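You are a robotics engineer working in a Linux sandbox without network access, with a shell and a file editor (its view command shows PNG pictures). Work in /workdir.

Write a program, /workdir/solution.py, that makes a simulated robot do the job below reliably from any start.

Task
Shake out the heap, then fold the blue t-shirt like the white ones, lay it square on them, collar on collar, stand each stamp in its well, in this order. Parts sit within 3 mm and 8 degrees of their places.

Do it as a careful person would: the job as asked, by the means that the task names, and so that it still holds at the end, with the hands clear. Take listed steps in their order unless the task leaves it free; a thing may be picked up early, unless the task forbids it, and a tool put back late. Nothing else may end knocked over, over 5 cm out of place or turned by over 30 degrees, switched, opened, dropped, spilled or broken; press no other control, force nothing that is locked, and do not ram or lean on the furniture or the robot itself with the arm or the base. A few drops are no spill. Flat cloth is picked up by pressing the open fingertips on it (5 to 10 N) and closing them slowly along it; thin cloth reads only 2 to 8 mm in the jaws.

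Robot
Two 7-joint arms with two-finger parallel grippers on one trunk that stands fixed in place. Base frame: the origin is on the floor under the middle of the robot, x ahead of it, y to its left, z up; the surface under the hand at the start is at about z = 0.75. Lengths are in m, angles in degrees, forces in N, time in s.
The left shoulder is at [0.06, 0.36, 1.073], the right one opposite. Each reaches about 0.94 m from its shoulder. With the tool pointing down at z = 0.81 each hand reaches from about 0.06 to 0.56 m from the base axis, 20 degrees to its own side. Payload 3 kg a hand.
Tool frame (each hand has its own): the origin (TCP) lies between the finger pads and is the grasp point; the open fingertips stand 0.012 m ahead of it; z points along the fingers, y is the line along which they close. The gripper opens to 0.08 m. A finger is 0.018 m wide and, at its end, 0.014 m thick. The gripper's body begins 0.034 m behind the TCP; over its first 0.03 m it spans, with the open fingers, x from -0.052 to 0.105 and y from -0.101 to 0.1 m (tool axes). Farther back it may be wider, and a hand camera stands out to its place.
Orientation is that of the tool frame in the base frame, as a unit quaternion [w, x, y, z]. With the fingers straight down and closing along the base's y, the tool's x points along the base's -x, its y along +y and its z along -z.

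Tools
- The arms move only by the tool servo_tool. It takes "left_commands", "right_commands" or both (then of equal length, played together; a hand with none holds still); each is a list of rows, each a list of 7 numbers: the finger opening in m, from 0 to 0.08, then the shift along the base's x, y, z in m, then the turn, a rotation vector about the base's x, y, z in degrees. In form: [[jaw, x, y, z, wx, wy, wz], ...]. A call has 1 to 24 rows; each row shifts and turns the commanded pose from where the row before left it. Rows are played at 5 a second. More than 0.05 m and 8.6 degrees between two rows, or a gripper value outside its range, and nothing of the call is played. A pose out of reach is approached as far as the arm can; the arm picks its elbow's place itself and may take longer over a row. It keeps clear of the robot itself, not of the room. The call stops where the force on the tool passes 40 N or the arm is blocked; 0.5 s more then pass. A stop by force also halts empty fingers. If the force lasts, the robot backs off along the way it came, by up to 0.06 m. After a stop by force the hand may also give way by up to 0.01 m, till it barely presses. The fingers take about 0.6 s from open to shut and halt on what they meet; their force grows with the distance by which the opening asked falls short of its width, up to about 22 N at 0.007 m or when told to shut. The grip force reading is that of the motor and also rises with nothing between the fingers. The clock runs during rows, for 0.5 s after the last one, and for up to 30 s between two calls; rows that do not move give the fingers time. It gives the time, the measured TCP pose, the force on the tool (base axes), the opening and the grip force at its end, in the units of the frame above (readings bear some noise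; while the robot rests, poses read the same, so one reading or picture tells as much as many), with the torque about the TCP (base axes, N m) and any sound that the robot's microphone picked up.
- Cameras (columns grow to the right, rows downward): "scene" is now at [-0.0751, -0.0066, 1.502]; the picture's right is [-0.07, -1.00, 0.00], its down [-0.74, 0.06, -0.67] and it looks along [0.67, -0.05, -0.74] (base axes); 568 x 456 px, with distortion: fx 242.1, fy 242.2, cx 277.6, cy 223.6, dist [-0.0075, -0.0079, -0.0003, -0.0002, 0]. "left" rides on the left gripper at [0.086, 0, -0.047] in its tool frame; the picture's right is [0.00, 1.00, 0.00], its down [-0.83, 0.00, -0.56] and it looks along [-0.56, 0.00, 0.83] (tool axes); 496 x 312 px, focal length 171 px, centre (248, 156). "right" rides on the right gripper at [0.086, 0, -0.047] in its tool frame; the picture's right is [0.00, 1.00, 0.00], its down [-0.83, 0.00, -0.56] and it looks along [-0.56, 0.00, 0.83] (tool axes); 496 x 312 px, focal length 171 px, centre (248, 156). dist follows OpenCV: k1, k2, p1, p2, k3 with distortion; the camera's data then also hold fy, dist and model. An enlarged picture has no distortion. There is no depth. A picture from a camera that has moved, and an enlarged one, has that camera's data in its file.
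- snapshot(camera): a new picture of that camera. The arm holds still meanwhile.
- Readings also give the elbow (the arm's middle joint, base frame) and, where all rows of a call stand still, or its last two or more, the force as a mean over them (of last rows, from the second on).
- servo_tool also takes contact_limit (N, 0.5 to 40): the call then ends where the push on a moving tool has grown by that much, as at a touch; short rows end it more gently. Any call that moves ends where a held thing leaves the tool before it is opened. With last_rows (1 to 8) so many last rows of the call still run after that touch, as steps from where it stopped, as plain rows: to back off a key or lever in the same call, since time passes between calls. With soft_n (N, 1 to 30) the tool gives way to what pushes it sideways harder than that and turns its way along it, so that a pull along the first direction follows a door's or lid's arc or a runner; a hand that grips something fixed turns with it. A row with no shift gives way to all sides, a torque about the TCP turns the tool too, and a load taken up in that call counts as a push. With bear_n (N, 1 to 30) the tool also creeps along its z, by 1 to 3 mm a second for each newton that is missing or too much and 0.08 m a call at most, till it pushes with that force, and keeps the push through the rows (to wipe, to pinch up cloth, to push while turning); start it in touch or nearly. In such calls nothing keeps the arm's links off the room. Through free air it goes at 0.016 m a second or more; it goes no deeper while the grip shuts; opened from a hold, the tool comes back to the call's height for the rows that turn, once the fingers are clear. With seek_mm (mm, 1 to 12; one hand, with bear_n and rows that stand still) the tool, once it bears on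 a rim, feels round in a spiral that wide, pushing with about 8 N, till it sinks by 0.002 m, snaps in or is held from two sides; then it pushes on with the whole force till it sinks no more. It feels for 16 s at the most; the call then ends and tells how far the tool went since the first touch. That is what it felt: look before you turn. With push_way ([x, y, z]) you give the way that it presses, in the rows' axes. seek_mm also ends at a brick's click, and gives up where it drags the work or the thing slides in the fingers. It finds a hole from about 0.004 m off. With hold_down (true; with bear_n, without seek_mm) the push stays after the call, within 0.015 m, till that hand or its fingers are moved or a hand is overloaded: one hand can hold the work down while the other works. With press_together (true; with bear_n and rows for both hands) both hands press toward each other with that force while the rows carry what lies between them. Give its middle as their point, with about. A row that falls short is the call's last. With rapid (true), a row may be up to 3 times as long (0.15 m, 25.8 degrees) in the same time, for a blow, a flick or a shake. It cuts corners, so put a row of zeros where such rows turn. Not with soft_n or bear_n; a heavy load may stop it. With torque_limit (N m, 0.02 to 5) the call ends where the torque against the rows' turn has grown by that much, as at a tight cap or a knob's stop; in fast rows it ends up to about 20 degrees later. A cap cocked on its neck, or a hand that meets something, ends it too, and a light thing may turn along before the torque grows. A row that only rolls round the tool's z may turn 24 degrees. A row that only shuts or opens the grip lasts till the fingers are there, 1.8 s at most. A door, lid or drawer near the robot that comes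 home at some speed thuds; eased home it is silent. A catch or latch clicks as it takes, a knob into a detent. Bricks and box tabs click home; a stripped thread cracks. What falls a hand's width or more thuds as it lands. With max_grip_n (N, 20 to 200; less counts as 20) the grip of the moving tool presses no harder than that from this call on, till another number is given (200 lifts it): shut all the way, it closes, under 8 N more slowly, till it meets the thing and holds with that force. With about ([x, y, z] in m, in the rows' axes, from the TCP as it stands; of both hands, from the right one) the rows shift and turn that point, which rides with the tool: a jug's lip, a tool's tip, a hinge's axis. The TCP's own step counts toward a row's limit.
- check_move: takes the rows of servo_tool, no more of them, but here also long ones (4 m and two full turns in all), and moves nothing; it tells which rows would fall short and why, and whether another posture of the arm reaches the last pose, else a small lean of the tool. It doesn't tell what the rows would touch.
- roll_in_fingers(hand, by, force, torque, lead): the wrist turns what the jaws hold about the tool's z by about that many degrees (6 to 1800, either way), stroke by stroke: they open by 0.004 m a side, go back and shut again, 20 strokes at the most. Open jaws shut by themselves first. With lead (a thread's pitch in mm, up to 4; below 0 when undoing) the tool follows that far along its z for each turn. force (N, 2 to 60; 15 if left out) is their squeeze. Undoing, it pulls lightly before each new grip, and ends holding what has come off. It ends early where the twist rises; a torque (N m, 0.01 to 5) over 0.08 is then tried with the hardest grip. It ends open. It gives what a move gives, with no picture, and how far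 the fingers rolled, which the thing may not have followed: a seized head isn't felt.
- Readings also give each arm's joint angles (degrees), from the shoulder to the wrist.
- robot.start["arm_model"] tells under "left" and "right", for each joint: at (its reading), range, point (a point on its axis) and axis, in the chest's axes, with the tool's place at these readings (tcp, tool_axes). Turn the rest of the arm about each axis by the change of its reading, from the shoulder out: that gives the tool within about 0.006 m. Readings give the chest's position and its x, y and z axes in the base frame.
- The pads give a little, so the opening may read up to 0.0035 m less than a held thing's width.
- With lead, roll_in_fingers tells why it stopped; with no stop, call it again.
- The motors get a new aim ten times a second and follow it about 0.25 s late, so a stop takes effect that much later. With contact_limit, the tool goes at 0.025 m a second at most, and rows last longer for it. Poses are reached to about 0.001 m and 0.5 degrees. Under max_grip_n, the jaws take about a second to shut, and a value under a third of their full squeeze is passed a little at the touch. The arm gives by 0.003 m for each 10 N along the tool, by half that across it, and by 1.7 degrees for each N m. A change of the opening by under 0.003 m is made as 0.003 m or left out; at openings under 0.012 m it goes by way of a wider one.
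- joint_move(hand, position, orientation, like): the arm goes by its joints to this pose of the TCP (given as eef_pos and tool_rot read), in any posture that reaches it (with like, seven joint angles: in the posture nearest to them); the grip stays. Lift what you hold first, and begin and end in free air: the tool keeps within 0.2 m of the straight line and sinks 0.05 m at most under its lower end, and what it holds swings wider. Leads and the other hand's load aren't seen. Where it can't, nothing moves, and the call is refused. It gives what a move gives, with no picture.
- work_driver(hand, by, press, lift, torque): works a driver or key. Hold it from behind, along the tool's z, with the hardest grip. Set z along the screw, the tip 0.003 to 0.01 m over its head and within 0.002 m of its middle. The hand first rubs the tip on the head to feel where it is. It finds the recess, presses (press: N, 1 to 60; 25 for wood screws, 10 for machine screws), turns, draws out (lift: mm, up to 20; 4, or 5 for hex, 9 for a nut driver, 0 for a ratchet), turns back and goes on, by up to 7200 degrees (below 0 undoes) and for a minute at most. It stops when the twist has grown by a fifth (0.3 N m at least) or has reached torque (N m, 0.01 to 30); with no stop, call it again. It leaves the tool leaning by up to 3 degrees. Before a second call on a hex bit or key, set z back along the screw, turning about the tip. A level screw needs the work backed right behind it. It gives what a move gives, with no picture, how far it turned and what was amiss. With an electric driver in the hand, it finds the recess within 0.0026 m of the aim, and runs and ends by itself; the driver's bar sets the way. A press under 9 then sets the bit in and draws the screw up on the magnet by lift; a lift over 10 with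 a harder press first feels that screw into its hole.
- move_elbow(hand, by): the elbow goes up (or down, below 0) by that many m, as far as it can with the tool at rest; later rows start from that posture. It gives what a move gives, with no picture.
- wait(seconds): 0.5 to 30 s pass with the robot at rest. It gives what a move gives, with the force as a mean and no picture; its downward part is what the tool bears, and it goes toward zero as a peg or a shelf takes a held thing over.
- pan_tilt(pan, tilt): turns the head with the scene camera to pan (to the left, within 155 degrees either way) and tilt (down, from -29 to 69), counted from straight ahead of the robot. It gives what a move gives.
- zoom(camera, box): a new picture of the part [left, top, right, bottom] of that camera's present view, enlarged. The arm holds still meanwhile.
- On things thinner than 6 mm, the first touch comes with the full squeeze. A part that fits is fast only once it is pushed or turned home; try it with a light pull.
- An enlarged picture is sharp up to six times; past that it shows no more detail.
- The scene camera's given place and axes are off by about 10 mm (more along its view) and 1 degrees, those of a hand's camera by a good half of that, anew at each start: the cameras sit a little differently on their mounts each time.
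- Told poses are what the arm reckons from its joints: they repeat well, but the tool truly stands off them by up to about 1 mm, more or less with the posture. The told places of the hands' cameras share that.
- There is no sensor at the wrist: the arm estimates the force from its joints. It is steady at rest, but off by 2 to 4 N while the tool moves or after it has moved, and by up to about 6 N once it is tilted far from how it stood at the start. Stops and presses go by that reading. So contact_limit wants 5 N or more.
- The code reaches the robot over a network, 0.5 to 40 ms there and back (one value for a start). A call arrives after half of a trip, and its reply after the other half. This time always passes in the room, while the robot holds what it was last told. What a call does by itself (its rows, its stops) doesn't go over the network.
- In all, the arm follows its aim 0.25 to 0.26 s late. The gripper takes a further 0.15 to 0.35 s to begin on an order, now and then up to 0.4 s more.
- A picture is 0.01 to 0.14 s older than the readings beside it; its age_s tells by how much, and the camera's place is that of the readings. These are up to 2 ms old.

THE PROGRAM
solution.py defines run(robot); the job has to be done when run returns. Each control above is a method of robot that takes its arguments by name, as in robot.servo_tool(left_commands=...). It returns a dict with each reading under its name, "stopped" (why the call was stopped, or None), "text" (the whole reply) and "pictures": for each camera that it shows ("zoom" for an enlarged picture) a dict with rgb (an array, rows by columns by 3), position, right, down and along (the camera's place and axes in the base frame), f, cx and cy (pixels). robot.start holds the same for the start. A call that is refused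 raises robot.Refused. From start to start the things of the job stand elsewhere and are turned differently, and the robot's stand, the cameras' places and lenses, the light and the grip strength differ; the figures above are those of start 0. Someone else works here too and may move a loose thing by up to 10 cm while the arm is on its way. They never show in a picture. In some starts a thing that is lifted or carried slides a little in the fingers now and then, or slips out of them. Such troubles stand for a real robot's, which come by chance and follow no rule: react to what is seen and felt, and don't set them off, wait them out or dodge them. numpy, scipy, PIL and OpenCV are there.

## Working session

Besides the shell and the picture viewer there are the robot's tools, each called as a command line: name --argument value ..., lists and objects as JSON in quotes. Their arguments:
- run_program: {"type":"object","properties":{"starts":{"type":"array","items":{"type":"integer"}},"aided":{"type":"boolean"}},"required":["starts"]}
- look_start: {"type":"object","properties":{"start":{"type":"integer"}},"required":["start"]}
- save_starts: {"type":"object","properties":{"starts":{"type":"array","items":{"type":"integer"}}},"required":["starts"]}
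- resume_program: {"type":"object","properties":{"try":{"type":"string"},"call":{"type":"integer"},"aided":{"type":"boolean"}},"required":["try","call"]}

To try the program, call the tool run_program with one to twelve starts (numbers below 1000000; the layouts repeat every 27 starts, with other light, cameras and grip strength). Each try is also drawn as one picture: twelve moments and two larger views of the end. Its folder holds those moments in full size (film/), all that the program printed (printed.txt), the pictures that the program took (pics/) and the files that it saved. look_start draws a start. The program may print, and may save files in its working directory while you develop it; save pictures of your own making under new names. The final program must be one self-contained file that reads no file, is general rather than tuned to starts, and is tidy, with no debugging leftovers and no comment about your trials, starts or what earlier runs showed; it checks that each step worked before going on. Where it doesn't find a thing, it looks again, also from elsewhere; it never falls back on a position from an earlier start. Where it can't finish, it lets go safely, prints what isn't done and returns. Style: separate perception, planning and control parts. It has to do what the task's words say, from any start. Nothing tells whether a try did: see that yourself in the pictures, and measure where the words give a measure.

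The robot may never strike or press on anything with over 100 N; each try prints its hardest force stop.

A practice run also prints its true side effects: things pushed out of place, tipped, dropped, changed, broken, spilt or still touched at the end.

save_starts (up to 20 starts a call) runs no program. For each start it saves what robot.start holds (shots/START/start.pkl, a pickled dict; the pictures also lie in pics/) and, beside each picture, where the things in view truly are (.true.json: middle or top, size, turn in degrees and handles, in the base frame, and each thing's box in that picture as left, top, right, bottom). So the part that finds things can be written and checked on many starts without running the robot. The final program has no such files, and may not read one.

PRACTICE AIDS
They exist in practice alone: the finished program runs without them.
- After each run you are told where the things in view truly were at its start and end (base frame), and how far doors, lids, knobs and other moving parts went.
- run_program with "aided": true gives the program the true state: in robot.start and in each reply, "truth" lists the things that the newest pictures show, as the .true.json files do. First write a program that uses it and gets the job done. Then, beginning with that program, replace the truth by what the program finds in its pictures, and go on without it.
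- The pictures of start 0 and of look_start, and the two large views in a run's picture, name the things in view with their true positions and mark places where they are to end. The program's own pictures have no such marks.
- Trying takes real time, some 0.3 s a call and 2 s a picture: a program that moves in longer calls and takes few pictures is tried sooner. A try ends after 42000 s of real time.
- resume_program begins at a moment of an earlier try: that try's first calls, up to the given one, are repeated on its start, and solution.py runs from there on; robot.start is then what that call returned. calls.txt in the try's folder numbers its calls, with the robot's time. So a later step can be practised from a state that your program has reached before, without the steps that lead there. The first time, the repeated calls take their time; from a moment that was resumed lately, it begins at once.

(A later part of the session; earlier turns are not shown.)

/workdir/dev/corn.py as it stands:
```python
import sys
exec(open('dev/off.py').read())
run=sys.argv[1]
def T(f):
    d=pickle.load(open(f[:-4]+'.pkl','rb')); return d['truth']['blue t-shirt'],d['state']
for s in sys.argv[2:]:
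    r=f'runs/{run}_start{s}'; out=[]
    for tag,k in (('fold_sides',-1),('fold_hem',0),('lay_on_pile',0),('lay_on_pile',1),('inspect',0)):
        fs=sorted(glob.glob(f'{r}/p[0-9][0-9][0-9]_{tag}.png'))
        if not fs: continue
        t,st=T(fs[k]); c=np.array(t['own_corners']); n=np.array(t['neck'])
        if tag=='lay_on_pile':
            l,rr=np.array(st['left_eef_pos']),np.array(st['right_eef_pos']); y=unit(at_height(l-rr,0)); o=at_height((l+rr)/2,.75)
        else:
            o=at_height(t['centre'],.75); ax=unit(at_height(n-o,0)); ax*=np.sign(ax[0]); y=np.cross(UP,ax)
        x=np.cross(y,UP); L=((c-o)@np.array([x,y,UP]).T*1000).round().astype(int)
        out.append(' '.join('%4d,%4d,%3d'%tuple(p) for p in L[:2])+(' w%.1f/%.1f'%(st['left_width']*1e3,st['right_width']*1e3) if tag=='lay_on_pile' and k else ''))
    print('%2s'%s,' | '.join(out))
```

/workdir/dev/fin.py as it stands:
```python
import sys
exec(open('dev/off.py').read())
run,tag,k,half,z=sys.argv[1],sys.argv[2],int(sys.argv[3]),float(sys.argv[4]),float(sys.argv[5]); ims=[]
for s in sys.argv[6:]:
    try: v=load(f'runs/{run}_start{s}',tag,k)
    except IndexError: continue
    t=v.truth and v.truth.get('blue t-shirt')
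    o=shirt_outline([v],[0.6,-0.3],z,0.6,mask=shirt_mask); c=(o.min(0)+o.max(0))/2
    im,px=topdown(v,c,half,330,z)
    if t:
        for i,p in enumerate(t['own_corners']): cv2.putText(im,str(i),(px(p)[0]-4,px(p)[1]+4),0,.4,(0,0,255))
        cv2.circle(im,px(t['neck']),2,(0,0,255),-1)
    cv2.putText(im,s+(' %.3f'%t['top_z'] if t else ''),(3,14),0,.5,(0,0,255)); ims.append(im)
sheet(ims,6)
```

```bash
cd /workdir; cat src/e4_shirt.py
```

```text
class ClothHands:
    """Pinches, carries and releases cloth."""

    def __init__(self, table):
        self.table, self.arms, self.eyes = table, table.arms, table.eyes

    def holding(self):
        return [hand for hand in HANDS if self.arms.pose[hand].jaw == 0 and self.arms.width(hand) > 0.0012]

    def press(self, poses):
        """Sets the open fingertips on the cloth till they press on it."""
        arms = self.arms
        high, low = ({hand: pose.but(by=height * UP) for hand, pose in poses.items()} for height in (0.065, 0.018))
        arms.run(*arms.way_to(high), {**low, "rows": 3}, low)
        free = {hand: arms.force(hand)[2] for hand in poses}
        for _ in range(4):
            arms.attempt({**poses, "step": 0.006})
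            push = {hand: arms.force(hand)[2] - free[hand] for hand in poses}
            LOG("    press", {h[0]: (arms.tool(h).p.round(4).tolist(), round(float(f), 1)) for h, f in push.items()})  #D
            poses = {hand: arms.pose[hand].but(by=0.0003 * (force - 8) * UP) for hand, force in push.items() if not 4 < force < 16}
            if not poses:
                return

    def follow(self, plan, jaw=0.0):
        return self.arms.attempt(*[{**{hand: pose.but(jaw=jaw) for hand, pose in zip(plan, poses)}, "step": 0.04}
                                   for poses in zip(*plan.values())], max_grip_n=200)

    def carry(self, plan):
        """Pinches the cloth at the first of each hand's poses and follows the others; False if a hand did not keep it."""
        self.press({hand: poses[0] for hand, poses in plan.items()})
        self.follow({hand: [self.arms.pose[hand], poses[1]] for hand, poses in plan.items()})
        LOG("    pinched", {h[0]: self.arms.width(h) for h in plan})  #D
        if not set(plan) <= set(self.holding()):
            self.follow({hand: [poses[0].but(by=0.012 * UP)] for hand, poses in plan.items()})
            return False
        return self.follow({hand: poses[2:] for hand, poses in plan.items()}) and set(plan) <= set(self.holding())

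    def release(self, *hands, jaw=0.035):
        opened = {hand: self.arms.pose[hand].but(jaw=jaw) for hand in hands}
        self.arms.attempt(opened, {hand: pose.but(z=max(pose.p[2], TRAVEL_HEIGHT)) for hand, pose in opened.items()})

    def fold(self, grips, jaw):
        """Does grips together; the fingers open that far before the last point of their paths."""
        cost, plan = plan_grips(grips, permutations(HANDS, len(grips)), self.arms.pose, self.table.obstacles())
        if cost > 2 * COST_LIMIT:
            raise Trouble("the shirt lies out of reach")
        self.arms.park(*[hand for hand in HANDS if hand not in plan])
        if self.carry({hand: poses[:-1] for hand, poses in plan.items()}):
            self.follow({hand: poses[-2:] for hand, poses in plan.items()}, jaw)
        self.release(*plan, jaw=jaw)

    def top_view(self, middle, size, z=CLOTH):
        """A view of the whole shirt from the right hand's camera, and the shirt's outline."""
        self.arms.park("left")
        for _ in range(4):
            view = self.eyes.look("right", at_height(middle, z), size, 0.92 * size, az=0, lean=24)
            self.arms.unwind("right")
            outline = shirt_outline([view], middle, z, mask=blue_mask if z == CLOTH else shirt_mask)
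            if outline is None:
                outline = self.table.search("blue shirt", lambda seen: shirt_outline([seen], [0.6, -0.2], z, 0.6), "right")
            elif view.clear(view.pixels(outline + 0.03 * (outline - outline.mean(axis=0)))).all():
                return view, outline
            middle = (outline.min(axis=0) + outline.max(axis=0)) / 2
            size = min(0.62, max(size + 0.05, np.ptp(outline[:, 0]) + 0.16))
        raise Trouble("the blue shirt could not be seen whole")


class Unfolding(ClothHands):
    """Shakes the heap out and lays the shirt open, face down, with its collar toward the robot."""

    def __init__(self, table):
        super().__init__(table)
        between = (table.board[1] + pile_outline(table.pile)[:, 1].max()) / 2
        self.middle = np.array([max(table.edge + 0.2, 0.56), max(between, table.board[1] - 0.25), CLOTH])

    def take_tip(self, hand, tips):
        """Pinches the first of the tips that the hand reaches; whether it then holds cloth."""
        table, other = self.table, other_hand(hand)
        other_arm = arm_balls(other, self.arms.pose[other])[0] + [0, 0, 0, 0.04]
        for point, inward in tips:
            if depth_inside(pile_outline(table.pile)[:4], [point])[0] > 0.004:
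                point, obstacles = at_height(point, PILE_TOP + 0.003), other_arm
            else:
                point, obstacles = at_height(point, floor_at(point, table.board)), np.vstack([table.obstacles(), other_arm])
            cost, plan = plan_grips([tip_grip(hand, point, inward)], [[hand]], self.arms.pose, obstacles)
            LOG("  tip", hand, point.round(3), round(inward), NEAR(point))  #D
            if cost < COST_LIMIT and point[0] > table.edge + 0.02:
                return self.carry(plan)
        return False

    def pick_up(self, toward):
        """The right hand takes the shirt by its left cuff, or else by a corner on the side that toward points to."""
        view, outline = self.top_view(self.middle, 0.44)
        middle, size = outline.mean(axis=0), np.ptp(outline, axis=0).max() + 0.08
        if on_pile := depth_inside(pile_outline(self.table.pile)[:4], [middle])[0] > 0.02:
            outline, toward = self.top_view(middle, 0.38, ON_PILE)[1], self.table.pile.R @ [0.1, -0.1, 0]
        elif size < 0.38:
            views = [self.eyes.look("right", middle, size, 0.36, side, az=0) for side in (-20, 20)]
            outline = shirt_outline([view, *views], middle, mask=heap_mask)
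        if outline is None:
            raise Trouble("the blue shirt was moved")
        if self.take_tip("right", find_tips(outline, outline.mean(axis=0) - toward)) and on_pile:
            self.arms.run({"right": self.arms.pose["right"].but(p=at_height(self.table.pile.p, TABLE + 0.36)), "step": 0.06})

    def hang(self, hand, spot):
        """Lets the shirt hang from one hand over a spot and shakes it."""
        heights = (0.55, 0.62, 0.55, 0.62, 0.55)
        legs = [{hand: holding_pose(hand, at_height(spot, TABLE + height)), "step": 0.1} for height in heights]
        self.arms.run({hand: holding_pose(hand, at_height(self.middle, TABLE + 0.35)), "step": 0.08}, *legs)

    def trail(self, hand, start, way, end_height):
        """Hangs the shirt up and lets it trail on the table along a way."""
        self.hang(hand, start)
        spots = ((start, 0.51), (start + 0.3 * way, 0.43), (start + way, end_height))
        self.arms.run(*[{hand: holding_pose(hand, at_height(spot, TABLE + height)), "step": 0.06} for spot, height in spots])

    def take_lowest(self, hand):
        """The free hand takes the corner that hangs lowest from the other one."""
        holder = other_hand(hand)
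        start, way = self.middle + [0.05, 0.015 - 0.075 * SIDE[holder], 0], np.array([-0.17, 0.31 * SIDE[holder], 0])
        self.arms.park(hand)
        self.trail(holder, start, way, 0.26)
        outline = shirt_outline([self.eyes.look(hand, start + 0.15 * way, 0.34, 0.32, az=0, lean=24)], start, reach=0.25)
        if outline is None:
            raise Trouble("the shirt does not trail on the table")
        return self.take_tip(hand, [corner_at(outline, np.argmin(outline @ way))])

    def stretch(self):
        """Holds the shirt taut between the hands and shakes it.

        Returns their distance, the shape in which the shirt hangs and whether its front faces the robot."""
        arms, middle = self.arms, np.array([self.middle[0] - 0.09, self.middle[1], TABLE + 0.5])
        width = np.clip(np.linalg.norm(arms.pose["left"].p - arms.pose["right"].p) + 0.03, 0.3, 0.4)
        arms.run(holding_leg(middle, width, 0.08))
        apart = {hand: arms.pose[hand].but(by=[0, SIDE[hand] * (0.56 - width) / 2, 0]) for hand in HANDS}
        arms.attempt({**apart, "step": 0.01}, contact_limit=5.5)
        width = arms.tool("left").p[1] - arms.tool("right").p[1] - 0.015
        arms.run(*[holding_leg(middle + [shift, 0, shift], width, 0.14) for shift in (0, 0.05, -0.03, 0.05, -0.03, 0)])
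        spots = hanging_spots(arms.tool("left").p, arms.tool("right").p)
        arms.call("wait", seconds=0.5)
        view = self.eyes.see("scene", middle - 0.17 * UP, 0.62)
        LOG("  stretch", round(width, 3), [NEAR(arms.tool(h).p) for h in HANDS])  #D
        if len(self.holding()) < 2:
            raise Trouble("the shirt slipped out of the fingers")
        return width, hanging_shape(view, spots), shows_print(view, spots)

    def lay(self, width, way, height):
        """Draws the stretched shirt over the table, away from the robot (way 1) or toward it (-1)."""
        spots = ((-0.25, 0.41, 0.08), (-0.2, 0.28, 0.06), (0.04, 0.09, 0.06), (0.14, height, 0.04))
        self.arms.run(*[holding_leg(at_height(self.middle + [way * x, 0, 0], TABLE + z), width, step) for x, z, step in spots])

    def take_free_sleeve(self, hem_hand, width, crosswise):
        """Lays out the shirt held by a cuff and the hem, and takes the other cuff; returns the hand that takes it.

        If the shirt is held crosswise, by the wrong cuff for that hand, both hands let go and that hand takes it."""
        hand = other_hand(hem_hand) if crosswise else hem_hand
        self.lay(width, 1, 0.075)
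        self.release(*{hand, hem_hand})
        if crosswise:
            self.arms.park(hem_hand)
        near = self.middle + [-0.05, 0.07 * SIDE[hem_hand], 0]
        outline = shirt_outline([self.eyes.look(hand, near, 0.36, 0.33, az=0, lean=24)], near, reach=0.25)
        if outline is not None:
            way = np.where(outline[:, 0] < self.middle[0], outline @ [-1, SIDE[hem_hand], 0], -np.inf)
            self.take_tip(hand, [corner_at(outline, np.argmax(way))])
        return hand

    def hold_by_cuffs(self, toward):
        """Changes grip till the shirt hangs from both cuffs; returns the distance of the hands."""
        newest = "right"
        for _ in range(16):
            holding = self.holding()
            LOG(" holding", holding, STATE(self.arms))  #D
            with suppress(Trouble):
                if not holding:
                    self.pick_up(toward)
                elif len(holding) == 1:
                    newest = other_hand(holding[0])
                    self.take_lowest(newest)
                else:
                    width, shape, front = self.stretch()
                    if width > 0.37 and hangs_square(shape):
                        return width
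                    match = {hand: diagonal_match(shape, hand) + 0.1 * (hand == newest) for hand in HANDS}
                    LOG("    match", np.round(list(match.values()), 2))  #D
                    if width > 0.42 and max(match.values()) > 0.62:
                        newest = self.take_free_sleeve(max(HANDS, key=match.get), width, front)
                    else:
                        self.release(other_hand(newest))
        raise Trouble("the shirt could not be taken by its cuffs")

    def hang_by_hem(self):
        """Takes the hem of the laid shirt by its corners and shakes the shirt out; returns the distance of the hands."""
        for _ in range(3):
            corners = find_hem(self.top_view(self.middle + [0.02, 0, 0], 0.54)[1])
            if corners is None:
                raise Trouble("the hem does not lie flat")
            plan = plan_grips([corner_grip(corners[hand]) for hand in HANDS], [HANDS], self.arms.pose, self.table.obstacles())[1]
            LOG("  hem", [(NEAR(q[0].p), round(float(q[0].p[0]), 2)) for q in plan.values()])  #D
            if self.carry(plan):
                break
            self.release(*HANDS)
        else:
            raise Trouble("the hem could not be picked up")
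        hem, width = (corners["left"] + corners["right"]) / 2, np.linalg.norm(corners["left"] - corners["right"]) - 0.015
        spots = ((0.13, 0.2, 0.06), (0.23, 0.36, 0.06), *[(0.23, z, 0.1) for z in (0.58, 0.48, 0.58, 0.48, 0.58, 0.48)])
        self.arms.run(*[holding_leg(hem + [-x, 0, z], width, step) for x, z, step in spots])
        if len(self.holding()) < 2:
            raise Trouble("the hem slipped out of the fingers")
        return width

    def spread(self, width):
        """Lays the shirt that hangs by its hem down from the collar on; returns the frame at the middle of the hem."""
        place = folding_place(self.table.edge, self.table.board, self.table.obstacles())
        LOG("place", place.p.round(3), "edge", self.table.edge)  #D
        spots = ((0.44, 0.46, 0.05), (0.43, 0.41, 0.03), (0.35, 0.34, 0.05), (0.14, 0.13, 0.05), (0.017, 0.025, 0.04))
        self.arms.run(*[holding_leg(place.world([x, 0, z]), width, step) for x, z, step in spots])
        self.release(*HANDS)
        return place

    def lay_open(self):
        """Returns the frame at the middle of the hem, and the outline of the open shirt."""
        toward = np.zeros(3)
        for _ in range(4):
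            try:
                self.lay(self.hold_by_cuffs(toward), -1, 0.065)
                self.release(*HANDS)
                frame = self.spread(self.hang_by_hem())
                view, outline = self.top_view(frame.world([0.19, 0, 0]), 0.56)
                LOG("  open", TRUTH.get("blue t-shirt", {}).get("lies_open"))  #D
                if shows_print(view, level_grid(frame.world([0.27, 0, 0]), 0.09, STEP)):
                    toward = np.array([-0.1, 0.2, 0])
                elif outline_area(outline) > 0.095:
                    return frame, outline
            except Trouble as trouble:
                LOG("TROUBLE", trouble)  #D
                self.free_hands()
                toward = np.array([-0.1, -0.2, 0])
        raise Trouble("the blue shirt could not be laid open")

    def free_hands(self):
        """Lays down what the hands still hold in the middle of the free table."""
        if len(self.holding()) == 2:
            self.arms.attempt(holding_leg(at_height(self.middle, TABLE + 0.45), 0.28, 0.06))
            self.release("left")
        for hand in self.holding():
            with suppress(Trouble):
                self.arms.park(other_hand(hand))
                self.trail(hand, self.middle + [0.14, 0, 0], np.array([-0.25, 0, 0]), 0.035)
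        self.arms.let_go()


class Folding(ClothHands):
    """Folds the open shirt to a packet that lies face down."""

    def fold_sides(self, frame, outline):
        """Returns the long strip's frame and outline."""
        table, edges = self.table, {1: OPEN_EDGE, -1: OPEN_EDGE}
        for side in (1, -1):
            frame = fit_panel(outline, frame, 0.21, edges)
            for _ in range(3):
                grips = side_grips(outline, frame, side, table.edge, table.board, table.obstacles())
                LOG("  side", side, frame.p.round(3), round(heading(frame.R[:, 0])), (side_edge(outline, frame, side, np.arange(0.02, 0.41, 0.06)) * 1000).round(), len(grips))  #D
                if not grips:
                    break
                self.fold(grips, 0.018)
                outline = self.top_view(frame.world([0.19, 0, 0]), 0.56)[1]
                frame = fit_panel(outline, frame, 0.21, {-side: edges[-side]})
            edges[side] = FOLDED_EDGE
        frame = fit_panel(outline, frame, 0.34, edges)
        length, width, _ = np.ptp(frame.local(outline), axis=0)
        if length < 0.33 or width > 0.25:
            raise Trouble("the sides of the shirt did not stay folded")
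        return frame, outline

    def fold_hem(self, frame, outline):
        """Returns the packet's outline, the frame at the middle of its fold, and its length."""
        for _ in range(3):
            self.fold(hem_grips(outline, frame), 0.035)
            outline, hem = self.top_view(frame.world([0.3, 0, 0]), 0.4)[1], frame
            frame = fit_panel(outline, frame, 0.13, {1: FOLDED_EDGE, -1: FOLDED_EDGE})
            length = SHIRT[:, 0].max() + 0.01 - hem.local(frame.p)[0]
            LOG("  packet", frame.p.round(3), round(heading(frame.R[:, 0])), round(length, 3), frame.local(outline).min(0).round(3)[1], frame.local(outline).max(0).round(3)[:2])  #D
            if abs(length - PILE_LENGTH) < 0.04:
                return outline, frame, length
            if length < 0.4:
                break
        raise Trouble("the hem could not be folded up")


class Stacking(ClothHands):
    """Lays the packet on the pile, which is pushed into the reach of both hands for that and back afterwards."""

    def __init__(self, table):
        super().__init__(table)
        self.home = None

    def push_pile(self, side, lean, cost):
        """Pushes the pile to where its cost is least; False if there is nothing to gain."""
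        arms, table = self.arms, self.table
        poses, pushed = plan_push(table.pile, side, lean, cost)
        if cost(pushed) > cost(table.pile) - 0.6:
            return False
        arms.park("left")
        arms.travel(right=poses[0].but(z=TRAVEL_HEIGHT + 0.07))
        arms.unwind("right")
        arms.attempt(*[{"right": pose, "step": 0.035} for pose in (poses[0], *poses, poses[-1])])
        LOG("    pushed", STATE(arms).split("|")[1])  #D
        pushed = combined(arms.tool("right"), relative(tool_body(poses[-1]), pushed))
        table.pile = Body(at_height(pushed.p, PILE_TOP), turn(heading(pushed.R[:, 0]) * UP))
        back = arms.pose["right"].but(by=at_height(-0.03 * direction(arms.pose["right"].az), 0))
        arms.run(*[{"right": pose, "step": 0.035} for pose in (back, back, back.but(z=TRAVEL_HEIGHT + 0.03))])
        return True

    def fetch_pile(self, outline):
        """Pushes the pile next to the packet that has this outline."""
        table = self.table
        table.find_pile()
        self.home = self.home or table.pile
        for _ in range(3):
            LOG("  pile", table.pile.p.round(3), round(heading(table.pile.R[:, 0])), stacking_cost(table.pile, outline, table.edge).round(1))  #D
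            if not self.push_pile(1, 14, lambda pile: stacking_cost(pile, outline, table.edge)):
                break
            table.find_pile()
        if stacking_cost(table.pile, outline, table.edge) > 3:
            raise Trouble("the pile could not be brought into the reach of both hands")

    def return_pile(self, load=None):
        """Pushes the pile back to where it lay; load is the frame of the packet on it, in the pile's own."""
        def cost(pile):
            return np.hypot(np.linalg.norm(pile.p - self.home.p) / 0.02, turn_vector(pile.R @ self.home.R.T)[2] / 10)

        table = self.table
        for lean in (27, 20, 14):
            if self.home is None or cost(table.pile) < 1.2 or not self.push_pile(-1, lean, cost):
                return
            if load is None:
                with suppress(Trouble):
                    table.find_pile()
            else:
                table.pile = combined(self.inspect(load)[2], relative(load, Body(np.zeros(3), np.eye(3))))
            LOG("  returned", table.pile.p.round(3), round(heading(table.pile.R[:, 0])), round(cost(table.pile), 1))  #D

    def inspect(self, load):
        """A view of the packet that lies about at load on the pile, its outline, and the frame at the middle of its fold."""
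        pile = self.table.pile
        view, outline = self.top_view(pile.p, 0.38, ON_PILE)
        return view, outline, fit_panel(outline, combined(pile, load), 0.17, {1: FOLDED_EDGE, -1: FOLDED_EDGE})

    def lay_on_pile(self, outline, packet, length):
        hanging, laying = stacking_plan(outline, packet, length, self.table.pile)
        for _ in range(3):
            if self.carry(hanging):
                break
            if self.arms.pose["right"].p[2] > TRAVEL_HEIGHT:
                raise Trouble("the folded shirt did not get over the pile")
            self.release(*HANDS, jaw=0.04)
        else:
            raise Trouble("the folded shirt could not be picked up")
        self.arms.call("wait", seconds=1.0)
        self.eyes.see("scene", self.table.pile.world([0.1, 0, 0.12]), 0.42)  #D
        if not self.follow(laying):
            raise Trouble("the folded shirt could not be laid down")
        self.release(*HANDS, jaw=0.04)

    def stack(self, outline, packet, length):
        """Returns the untidiness of the stacked shirt."""
        self.fetch_pile(outline)
        self.lay_on_pile(outline, packet, length)
        pile = self.table.pile
        view, outline, packet = self.inspect(Body([-PILE_LENGTH / 2, 0, 0], np.eye(3)))
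        flaw = untidiness(view, outline, pile)
        self.return_pile(relative(pile, packet) if depth_inside(outline, [pile.p])[0] > 0.04 else None)
        return flaw
```

```bash
cd /workdir; cat src/d3_shirt_plan.py src/c4_shirt.py src/f_main.py
```

```text
OPEN_EDGE = Polynomial([0.158, -0.02])
FOLDED_EDGE = Polynomial([0.082, 0.012])
CREASE = 0.202
TILTS = np.array(list(product((0, -8, -15, 8, 16, 22, 28, 34, 40, 46), (0, -15, 15))))
COST_LIMIT = 12.0
FOLD_INSET = 0.026
LIFT = ((0.016, 0.014), (0.02, 0.045), (0.04, 0.11), (0.095, 0.2), (0.1, 0.28))
DRAPE = ((0.51, 1.14, 26), (0.46, 0.93, 26), (0.17, 0.73, 26), (-0.18, 0.43, 28), (-0.44, 0.17, 32))


@dataclass
class Grip:
    """The path of the fingertips from a pinch on, the opening before it, and the hand's wished heading."""
    path: np.ndarray
    jaw: float
    az: float
    slack: float = 45.0
    period: float = 180.0


@dataclass
class Stance:
    """A heading with which a hand may follow a grip. Poses, their costs and the balls that cover the arm are
    listed by point of the path and by tilt; raised has the balls for the hand's way in and out."""
    cost: float
    poses: Pose
    costs: np.ndarray
    balls: np.ndarray
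    raised: np.ndarray

    @cached_property
    def least_cost(self):
        return self.cost + path_cost(self.costs.min(axis=1))


def path_cost(costs):
    return 0.8 * costs[0] + 0.7 * max(costs)


def best_stances(hand, grip, present, obstacles):
    lean, roll = TILTS.T
    tips = 0.012 * np.cos(np.radians(lean)) + 0.008 * np.sin(np.radians(abs(lean)))
    stances = []
    for az in np.round(wrist_middle(hand, grip.path[0]) / 15) * 15 + grip.az % 15 + np.arange(-180, 166, 15):
        poses = Pose(grip.path[:, None] + tips[:, None] * UP, az, lean, roll, grip.jaw)
        balls, raised = (arm_balls(hand, poses.but(p=p))[0] for p in (poses.p, poses.p * [1, 1, 0] + TRAVEL_HEIGHT * UP))
        costs = (pose_cost(hand, poses, obstacles) + np.maximum(0, -lean) / 30
                 + 500 * np.maximum(0, TABLE + 0.05 - balls[..., :5, 2].min(axis=-1)))
        costs[0] += np.where(roll == 0, np.maximum(0, lean - 28) / 6, np.inf)
        cost = abs(az - present.az) / 300 + (wrap(az - grip.az, grip.period) / grip.slack) ** 2
        stances.append(Stance(cost, poses, costs, balls, raised))
    return sorted(stances, key=lambda stance: stance.least_cost)[:18]


def crowding(first, second):
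    """The cost of two arms' closeness, for each pair of their sets of balls."""
    gaps = cdist(first[..., :3].reshape(-1, 3), second[..., :3].reshape(-1, 3)).reshape(first.shape[:2] + second.shape[:2])
    gaps = ((gaps - second[0, :, 3]).min(axis=3) - first[0, :, 3:]).min(axis=1)
    return 40 * np.maximum(0, 0.06 - gaps) + 1000 * np.maximum(0, 0.038 - gaps)


def choose_tilts(stances):
    """The cost and each hand's poses if, point by point, the hands take the best tilts for their stances."""
    count, chosen, totals = len(stances[0].costs), [], []
    for point in range(count):
        costs = [stance.costs[point] + (np.sum((TILTS - TILTS[chosen[-1][i]]) ** 2, axis=1) / 400 if chosen else 0)
                 for i, stance in enumerate(stances)]
        fair = [np.nonzero(cost < cost.min() + 5)[0] for cost in costs]
        total = costs[0][fair[0]]
        if len(stances) == 2:
            crowded = crowding(stances[0].balls[point, fair[0]], stances[1].balls[point, fair[1]])
            if point in (0, count - 1):
                crowded = np.maximum(crowded, crowding(stances[0].raised[point, fair[0]], stances[1].raised[point, fair[1]]))
            total = total[:, None] + costs[1][fair[1]] + crowded
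        chosen.append([tilts[i] for tilts, i in zip(fair, np.unravel_index(total.argmin(), total.shape))])
        totals.append(total.min())
    return (sum(stance.cost for stance in stances) + path_cost(totals),
            [[Pose(stance.poses.p[point, tilt], stance.poses.az, *TILTS[tilt], stance.poses.jaw) for point, tilt in enumerate(tilts)]
             for stance, tilts in zip(stances, zip(*chosen))])


def plan_grips(grips, choices, present, obstacles):
    """The cost and each hand's poses for doing the grips at the same time, with the best choice of hands for them."""
    least, plan = np.inf, None
    for hands in choices:
        for stances in product(*[best_stances(hand, grip, present[hand], obstacles) for hand, grip in zip(hands, grips)]):
            if sum(stance.least_cost for stance in stances) < least:
                cost, poses = choose_tilts(stances)
                if cost < least:
                    least, plan = cost, dict(zip(hands, poses))
    LOG("    plan", round(least, 1), {h[0]: (round(q[0].az), [int(p.lean) for p in q[::3]], [int(p.roll) for p in q if p.roll]) for h, q in plan.items()})  #D
    return least, plan


def tip_grip(hand, point, inward):
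    """Pinches a corner so that the cloth will lead toward the other hand when both point ahead."""
    return Grip(point + np.outer((0.001, 0.06), UP), 0.035, inward + (70 if hand == "left" else -90), period=360)


def arc(start, end, height):
    angles = np.linspace(0, np.pi, 7)[:, None]
    return start + (end - start) * (1 - np.cos(angles)) / 2 + height * np.linalg.norm(end - start) / 2 * np.sin(angles) * UP


def floor_at(points, board):
    """The height of what lies under points: the table, or the board that has this corner."""
    offset = np.asarray(points)[..., :2] - board
    return TABLE + BOARD[2] * np.all((offset > 0) & (offset < BOARD[:2]), axis=-1)


def folding_place(edge, board, obstacles):
    """Where the open shirt is best laid: its hem far but in reach, its collar on the table, and clear of other things."""
    def cost(frame):
        outline = frame.world(np.c_[SHIRT, np.zeros(len(SHIRT))])
        overlap = depth_inside(outline, obstacles).max() + 0.025
        reach = [np.linalg.norm((frame.world([0.016, y, 0]) - SHOULDER[hand])[:2]) for hand, y in (("left", -0.07), ("right", -0.145))]
        excess = np.array([overlap / 0.015, (reach[0] - 0.85) / 0.01, (reach[1] - 0.845) / 0.015,
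                           (edge + 0.02 - outline[:, 0].min()) / 0.025, (outline[:, 1].max() + 0.01 - board[1]) / 0.05])
        return np.sum(np.maximum(0, excess) ** 2) + 10 * max(reach)

    return min((Body([x, board[1] - y, CLOTH], turn(180 * UP))
                for x in np.arange(0.77, 0.95, 0.005) for y in np.arange(0.16, 0.27, 0.005)), key=cost)


def holding_reach(z):
    return np.interp(z, (0.8, 1.0, 1.2, 1.37), (0.885, 0.925, 0.925, 0.885))


def holding_pose(hand, point):
    """The pose in which a hand holds cloth up at a point."""
    line = np.asarray(point) - SHOULDER[hand]
    reach = np.linalg.norm(line[:2])
    lean = np.interp(reach, (0.55, 0.88), (0, 40)) + np.interp(point[2], (0.85, 1.35), (0, np.interp(reach, (0.35, 0.6), (10, 50))))
    return Pose(point - max(0, reach - holding_reach(point[2])) * unit(at_height(line, 0)), heading(line) + 5 * SIDE[hand], lean, jaw=0)


def holding_leg(middle, width, step):
    """Both hands side by side about a middle, or as near to it as both reach."""
    ahead = SHOULDER["left"][0] + np.sqrt(holding_reach(middle[2]) ** 2 - (abs(middle[1]) + SHOULDER["left"][1] - width / 2) ** 2)
    spots = {hand: [min(middle[0], ahead), middle[1] + SIDE[hand] * width / 2, middle[2]] for hand in HANDS}
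    return {**{hand: holding_pose(hand, np.array(spot)) for hand, spot in spots.items()}, "step": step}


def corner_grip(point):
    """Pinches a corner of the hem."""
    return Grip(np.array([at_height(point, TABLE + 0.001), at_height(point, TABLE + 0.06)]), 0.035, 0, period=360)


def side_grips(outline, frame, side, edge, board, obstacles):
    """Folds over the sleeve and the hem's corner on one side, as far as they stick out, and strokes them down."""
    local, grips = frame.local(outline) * [1, side, 1], []
    x, y = local[:, :2].T
    for part, slant, inset, bend, stroke, slack in (((x > 0.22) & (outline[:, 0] > edge + 0.008), 0.28, (0.005, 0.021), 0.016, 0.05, 60),
                                                    (x < 0.15, -0.7, (-0.024, 0.014), 0.023, 0.035, 30)):
        spots = frame.world((local - [*inset, 0]) * [1, side, 1])
        level = np.ptp(floor_at(spots[:, None, :2] + ring(4, 0.014, 0.044, 45), board), axis=1) == 0
        room = np.minimum(0.03, ball_gap(balls_at(spots[:, None] + 0.01 * UP, 0), obstacles))
        merit = y + slant * x + (0.08 * level + 3 * room) * (slant > 0)
        outer = (y > y[part].max(initial=0) - 0.016) | ((x > 0.3) & (y > 0.135))
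        index = np.argmax(np.where(part & outer, merit, -np.inf))
        excess = y[index] - FOLDED_EDGE(x[index])
        if excess > 0.05:
            way = 2 * (excess - inset[1] - bend)
            ends = (way, 0.026), (way + stroke, 0.019)
        else:
            ends = (1.7 * excess, 0.016), (1.7 * excess, 0.03)
        if part.any() and excess > 0.018:
            goal, out = (at_height(spots[index] - side * way * frame.R[:, 1], TABLE + height) for way, height in ends)
            start = at_height(spots[index], floor_at(spots[index], board) + 0.001)
            grips.append(Grip(np.vstack([arc(start, goal, 0.7), out]), 0.035, heading(frame.R[:, 0]), slack))
    return grips


def end_corners(outline, frame, inset):
    """How far from the axis of a panel, which points toward the robot, each hand pinches the panel's far end."""
    return {hand: -SIDE[hand] * (side_edge(outline, frame, -SIDE[hand], np.array([0.03]))[0] - inset) for hand in HANDS}


def hem_grips(outline, frame):
    """Folds the lower part of the long strip over toward the collar."""
    over = arc(np.array([0.016, 0, 0.02]), np.array([2 * CREASE - 0.016, 0.008, 0.03]), 0.7)
    return [Grip(frame.world(np.vstack([[0.016, 0, -0.001], over, over[-1] + 0.03 * UP]) + [0, y, 0]), 0.032, heading(frame.R[:, 1]), 90)
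            for y in end_corners(outline, frame, 0.018).values()]


def hinging_pose(hand, point, ahead, pitch):
    """The pose in which a hand holds its end of the fold of a packet that lies along a heading.

    The fingers close along that heading and point ahead by pitch; they point inward to keep the side flaps in."""
    lean = np.interp(point[2], (TABLE + 0.03, TABLE + 0.1), (-12 - 2 * SIDE[hand], -24))
    room = np.interp(np.linalg.norm((point - SHOULDER[hand])[:2]), (0.3, 0.5), (0, 1))
    return Pose(point, ahead + 90 * SIDE[hand], lean, -pitch * room * SIDE[hand], jaw=0.04)


def stacking_plan(outline, packet, length, pile):
    """Each hand's poses that take the packet by its fold and hang it over the pile, and those that lay it down face up."""
    corners, hanging, laying = end_corners(outline, packet, FOLD_INSET), {}, {}
    for hand, y in corners.items():
        across = SIDE[hand] * (corners["right"] - corners["left"] + 0.004) / 2
        over, *laying[hand] = [hinging_pose(hand, pile.world([x * length, across, z * length]), heading(pile.R[:, 0]), pitch)
                               for x, z, pitch in DRAPE]
        hanging[hand] = [hinging_pose(hand, packet.world([x, y, z]), heading(-packet.R[:, 0]), 0) for x, z in LIFT] + [over]
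    return hanging, laying


def stacking_cost(pile, outline, edge):
    """How badly the pile would lie for both hands to lay on it the packet with this outline; under 1 is good."""
    reach = [np.linalg.norm((pile.world([x * PILE_LENGTH, 0.068, 0]) - SHOULDER["left"])[:2]) for x, *_ in (DRAPE[0], DRAPE[-1])]
    rim = pile_outline(pile)
    excess = np.array([(reach[0] - 0.885) / 0.02, (reach[1] - 0.845) / 0.02, (abs(heading(pile.R[:, 0]) - 4) - 4) / 25,
                       (depth_inside(outline[::8], rim).max() + 0.035) / 0.025, (edge + 0.01 - rim[:, 0].min()) / 0.025])
    return np.linalg.norm(np.maximum(0, excess))


def pushing_pose(pile, side, lean, along, across, height):
    """The right hand's pose with its fingertips' front edges at a place beside the pile, facing its left (side 1) or right."""
    cos, sin = direction(lean)
    point = pile.world([along, -side * (across + 0.009 * cos + 0.012 * sin), 0])
    return Pose(at_height(point, height + 0.012 * cos - 0.009 * sin), heading(pile.R[:, 0]) - 180 - 90 * side, lean)


def plan_push(pile, side, lean, cost):
    """The right hand's poses that push the pile sideways (1: to its left) with both fingertips, along the arc
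    whose end has the least cost, and where the pile will then lie."""
    def pose(body, line):
        return pushing_pose(body, side, lean, np.clip(line, -0.05, 0.025), PILE_WIDTH / 2, TABLE + 0.011)

    options = []
    for drift, bend in product(range(-24, 25, 6), np.linspace(-5, 5, 11)):
        line = 0.012 * side * bend - np.tan(np.radians(drift)) * PILE_WIDTH / 2
        if -0.08 < line < 0.062:
            step = Body(at_height(0.01 * direction(side * (90 - drift)), 0), turn(np.degrees(0.01 * bend) * UP))
            track = list(accumulate([step] * 32, combined, initial=pile))
            effort = pose_cost("right", pose(pile, line)) + abs(drift) / 100 + abs(bend) / 30
            costs = np.array([cost(body) for body in track[1:]])
            setbacks = np.maximum.accumulate(costs - np.minimum.accumulate(costs))
            options += [(costs[n] + n / 40 + effort, line, track[:n + 2]) for n in np.nonzero(setbacks < 0.5)[0]]
    _, line, track = min(options, key=lambda option: option[0])
    return [pose(pile, line).but(by=-0.025 * side * pile.R[:, 1])] + [pose(body, line) for body in track[::-2][::-1]], track[-1]
CLOTH = TABLE + 0.005
SHIRT_SIDE = np.array([[0.0, 0.16], [0.275, 0.152], [0.25, 0.2], [0.33, 0.236], [0.39, 0.16], [0.425, 0.06]])
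SHIRT = np.vstack([SHIRT_SIDE, [[0.41, 0.0]], SHIRT_SIDE[::-1] * [1, -1]])
HANGING_DIAGONAL = np.array([(0.25, 0), (0.085, 0.58), (0.115, 0.66), (0.105, 1), (0, 0.94), (-0.19, 0.75), (-0.25, 0)])
HANGING_TOP = 0.09
ON_PILE = PILE_TOP + 0.015
STEP = 0.002


def level_grid(middle, reach, step):
    steps = np.arange(-reach, reach, step)
    return middle + np.stack(np.broadcast_arrays(steps[None], steps[:, None], 0), axis=-1)


def shirt_outline(views, middle, z=CLOTH, reach=0.4, mask=blue_mask):
    """Evenly spaced points round the largest patch near a place that is blue in all views, or None."""
    spots = level_grid(at_height(middle, z), reach, STEP / 2)
    blue = np.ones(spots.shape[:2], bool)
    for view in views:
        pixels = view.pixels(spots)
        blue &= (sample(ndimage.binary_opening(mask(view)).astype(np.float32), pixels) > 0.5) & view.clear(pixels)
    contours = cv2.findContours(blue.astype(np.uint8), cv2.RETR_EXTERNAL, cv2.CHAIN_APPROX_NONE)[0]
    contour = max(contours, key=cv2.contourArea, default=None)
    if contour is None or cv2.contourArea(contour) * (STEP / 2) ** 2 < 0.003:
        return None
    outline = ndimage.gaussian_filter1d(spots[contour[:, 0, 1], contour[:, 0, 0]], 1.5, axis=0, mode="wrap")
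    run = np.cumsum(np.linalg.norm(outline - np.roll(outline, 1, axis=0), axis=1))
    return np.transpose([np.interp(np.arange(0, run[-1], STEP), run, values) for values in outline.T])


def depth_inside(outline, points):
    """How far each point lies inside an outline, seen from above; negative outside."""
    contour = np.float32(outline[:, :2] * 1000)
    return np.array([cv2.pointPolygonTest(contour, (1000 * p[0], 1000 * p[1]), True) for p in points]) / 1000


def corner_at(outline, index):
    """The point at which a corner of the outline is pinched, and the heading from the corner into the cloth."""
    corner = outline[index]
    inward = unit(outline.take(index + np.r_[-14:-7, 8:15], axis=0, mode="wrap").mean(axis=0) - corner)
    if depth_inside(outline, [corner + 0.015 * inward])[0] < 0.002:
        inward = unit(outline.mean(axis=0) - corner)
    return corner + 0.022 * inward, heading(inward)


def cuff_mismatch(outline):
    """For each outline point, how far the shape there is from the upper corner of the left cuff, seen from the back."""
    points, steps = outline[:, :2] @ [1, -1j], np.arange(-36, 15)
    model = STEP * np.where(steps < 0, steps, 1j * steps)
    seen = np.array([np.roll(points, -step) for step in steps])
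    model, seen = model - model.mean(), seen - seen.mean(axis=0)
    return np.sqrt(np.mean(np.abs(seen - np.outer(model, np.exp(1j * np.angle(model.conj() @ seen)))) ** 2, axis=0))


def find_tips(outline, middle):
    """Corners by which the shirt can be picked up; those that are like that cuff and lie far from the middle come first."""
    score = np.linalg.norm(outline - middle, axis=1) - 15 * np.minimum(cuff_mismatch(outline), 0.005)
    peaks = np.nonzero(score == ndimage.maximum_filter1d(score, 25, mode="wrap"))[0]
    return [corner_at(outline, i) for i in sorted(peaks, key=lambda i: -score[i])]


def hanging_spots(left, right):
    """A grid of points, row by row downward, in the upright plane under two points."""
    sideways, down = np.arange(-0.3, 0.3, STEP), np.arange(HANGING_TOP, 0.5, STEP)
    return (left + right) / 2 + sideways[:, None] * unit(left - right) - down[:, None, None] * UP


def hanging_shape(view, spots):
    """The cloth that is seen on a grid of hanging spots."""
    blue = ndimage.binary_fill_holes(sample(blue_mask(view).astype(np.float32), view.pixels(spots)) > 0.5)
    labels = ndimage.label(ndimage.binary_opening(blue, iterations=3))[0]
    return labels == 1 + np.argmax(np.bincount(labels.ravel(), minlength=2)[1:])


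def hangs_square(shape):
    """Whether the shirt hangs with straight sides and a level hem."""
    if shape.any(axis=1).sum() * STEP < 0.15:
        return False
    LOG("    square", shape.any(axis=1).sum(), round(shape.sum() / np.prod(cv2.minAreaRect(np.float32(np.argwhere(shape)))[1]), 2))  #D
    return shape.sum() > 0.82 * np.prod(cv2.minAreaRect(np.float32(np.argwhere(shape)))[1])


def diagonal_match(shape, hem_hand):
    """How like a shape is to the shirt hanging from a corner of the hem in one hand and the far cuff in the other."""
    length = HANGING_TOP + STEP * shape.any(axis=1).sum()
    corners = (HANGING_DIAGONAL * [SIDE[hem_hand], length] - [0, HANGING_TOP]) / STEP + [shape.shape[1] / 2, 0]
    model = cv2.fillPoly(np.zeros(shape.shape, np.uint8), [np.int32(corners)], 1) > 0
    return (model & shape).sum() / (model | shape).sum()


def shows_print(view, spots):
    """Whether the coloured marks of the shirt's front show within a grid of points."""
    blue = sample(blue_mask(view).astype(np.float32), view.pixels(spots)) > 0.5
    marked = hue_within(view, 70, 168) | hue_within(view, 245, 365)
    marked = sample((marked & (view.hsv[..., 1] > 0.25)).astype(np.float32), view.pixels(spots)) > 0.5
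    LOG("    print", (marked & ndimage.binary_closing(blue, iterations=12)).sum())  #D
    return (marked & ndimage.binary_closing(blue, iterations=12)).sum() * STEP ** 2 > 0.0006


def crossings(local, axis, stations):
    """The least and the greatest value of an outline's other coordinate at stations along one axis."""
    distance = np.abs(local[:, axis, None] - stations)
    other = np.where(distance < distance.min(axis=0) + STEP, local[:, 1 - axis, None], np.nan)
    return np.nanmin(other, axis=0), np.nanmax(other, axis=0)


def fit_panel(outline, frame, length, edges):
    """The frame at the near end of cloth whose sides run straight for a length.

    edges tells for one side (1: left, -1: right) or both how far from the frame's axis it lies at a station."""
    for _ in range(3):
        local = frame.local(outline)
        stations = np.linspace(0.04, length, 25)
        seen = dict(zip((-1, 1), crossings(local, 0, local[:, 0].min() + stations)))
        axis = np.mean([seen[side] - side * edge(stations) for side, edge in edges.items()], axis=0)
        slope, middle = theilslopes(axis, stations, method="joint")[:2]
        end = np.median(crossings(local, 1, np.linspace(seen[-1][0] + 0.02, seen[1][0] - 0.02, 15))[0])
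        frame = Body(frame.world([end, middle, 0]), turn(heading([1, slope]) * UP) @ frame.R)
    return frame


def side_edge(outline, frame, side, stations):
    """How far the cloth reaches to one side of the frame's axis at stations along it."""
    return side * crossings(frame.local(outline), 0, stations)[side > 0]


def find_hem(outline):
    """The points at which the left and the right corner of a hem that lies away from the robot are pinched, or None."""
    far = outline[:, 0] > outline[:, 0].max() - 0.14
    left, right = (outline[np.argmax(np.where(far, outline @ [1, side, 0], -np.inf))] for side in (1, -1))
    if 0.27 < np.linalg.norm(left - right) < 0.35 and np.abs(depth_inside(outline, np.linspace(left, right))).max() < 0.02:
        axes = turn((heading(left - right) - 90) * UP)
        return {"left": left - axes @ [0.015, 0.013, 0], "right": right - axes @ [0.015, -0.013, 0]}
    return None


def outline_area(outline):
    return cv2.contourArea(np.float32(outline[:, :2]))


def untidiness(view, outline, pile):
    """The stacked shirt's greatest flaw as a share of what is allowed: edges, size, loose ends, corners or an off middle."""
    local, spots = pile.local(outline)[:, :2], level_grid(at_height(pile.p, ON_PILE), 0.07, STEP)
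    chest_mark = spots[sample((hue_within(view, 80, 168) & (view.hsv[..., 1] > 0.2)).astype(np.float32), view.pixels(spots)) > 0.5]
    if len(chest_mark) < 30:
        return np.inf
    reach = np.array([-local.min(axis=0), local.max(axis=0)])
    over = reach - [PILE_LENGTH / 2, PILE_WIDTH / 2]
    right, left = map(np.percentile, crossings(local, 0, np.linspace(-0.085, 0.075)), (72, 28))
    near = np.median(crossings(local, 1, np.linspace(-0.065, 0.065))[0])
    flaws = (np.abs(over).max() / 0.025, np.abs(over.sum(axis=0)).max() / 0.025,
             max(reach[0, 0] + near, reach[0, 1] + right, reach[1, 1] - left) / 0.015,
             -depth_inside(outline, pile_outline(pile)[:4]).min() / 0.05,
             abs(np.median(pile.local(chest_mark)[:, 1]) - (left + right) / 2) / 0.022)
    LOG("  neat", (1000 * over).round().astype(int).tolist(), "w", round(1000 * (left - right)), np.round(flaws, 2), TRUTH.get("blue t-shirt", {}).get("top_z"))  #D
    return max(flaws)
def fold_shirt(table):
    """Shakes out, folds and stacks the shirt, anew if it comes out untidy."""
    unfolding, folding, stacking = Unfolding(table), Folding(table), Stacking(table)
    for _ in range(3):
        open_shirt = unfolding.lay_open()
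        try:
            if stacking.stack(*folding.fold_hem(*folding.fold_sides(*open_shirt))) < 1:
                return
        except Trouble as trouble:
            LOG("TROUBLE", trouble)  #D
            unfolding.free_hands()
            stacking.return_pile()
    raise Trouble("the blue shirt does not lie neatly on the pile")


def run(robot):
    arms = Arms(robot)
    try:
        table = Table(arms, Eyes(arms))
        table.survey()
    except Trouble as trouble:
        print(f"Not done: the whole job ({trouble}).")
        return
    stamps = StampWork(table)
    for job, steps in (("folding and stacking the shirt", (stamps.clear_the_way, lambda: fold_shirt(table))),
                       ("standing the stamps in their wells", (stamps.seat_all,))):
        try:
            for step in steps:
                step()
        except Trouble as trouble:
            print(f"Not done: {job} ({trouble}).")
            arms.let_go()
    with suppress(Trouble):
        arms.park(*HANDS)
```

```bash
cd /workdir; python dev/fin.py 023 inspect 0 .15 .805 1 3 4 6 8 11 13 18 26 9 16 14; grep -h "neat\|TROUBLE" runs/023_start8/log.txt runs/023_start9/log.txt | cut -c1-200; python dev/corn.py 023 1 4 6 8 11 13 18 26 9 16 14 | cut -c1-200
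```

```text
334/5508   neat [[1, -6], [-3, -3]] w 165 [0.25 0.38 0.54 0.6  0.09] 0.832
324/5296   neat [[-1, 9], [-3, -9]] w 169 [0.37 0.14 1.05 0.82 0.72] 0.833Traceback (most recent call last):
  File "/workdir/dev/corn.py", line 11, in <module>
    t,st=T(fs[k]); c=np.array(t['own_corners']); n=np.array(t['neck'])
           ~~^^^
IndexError: list index out of range
```

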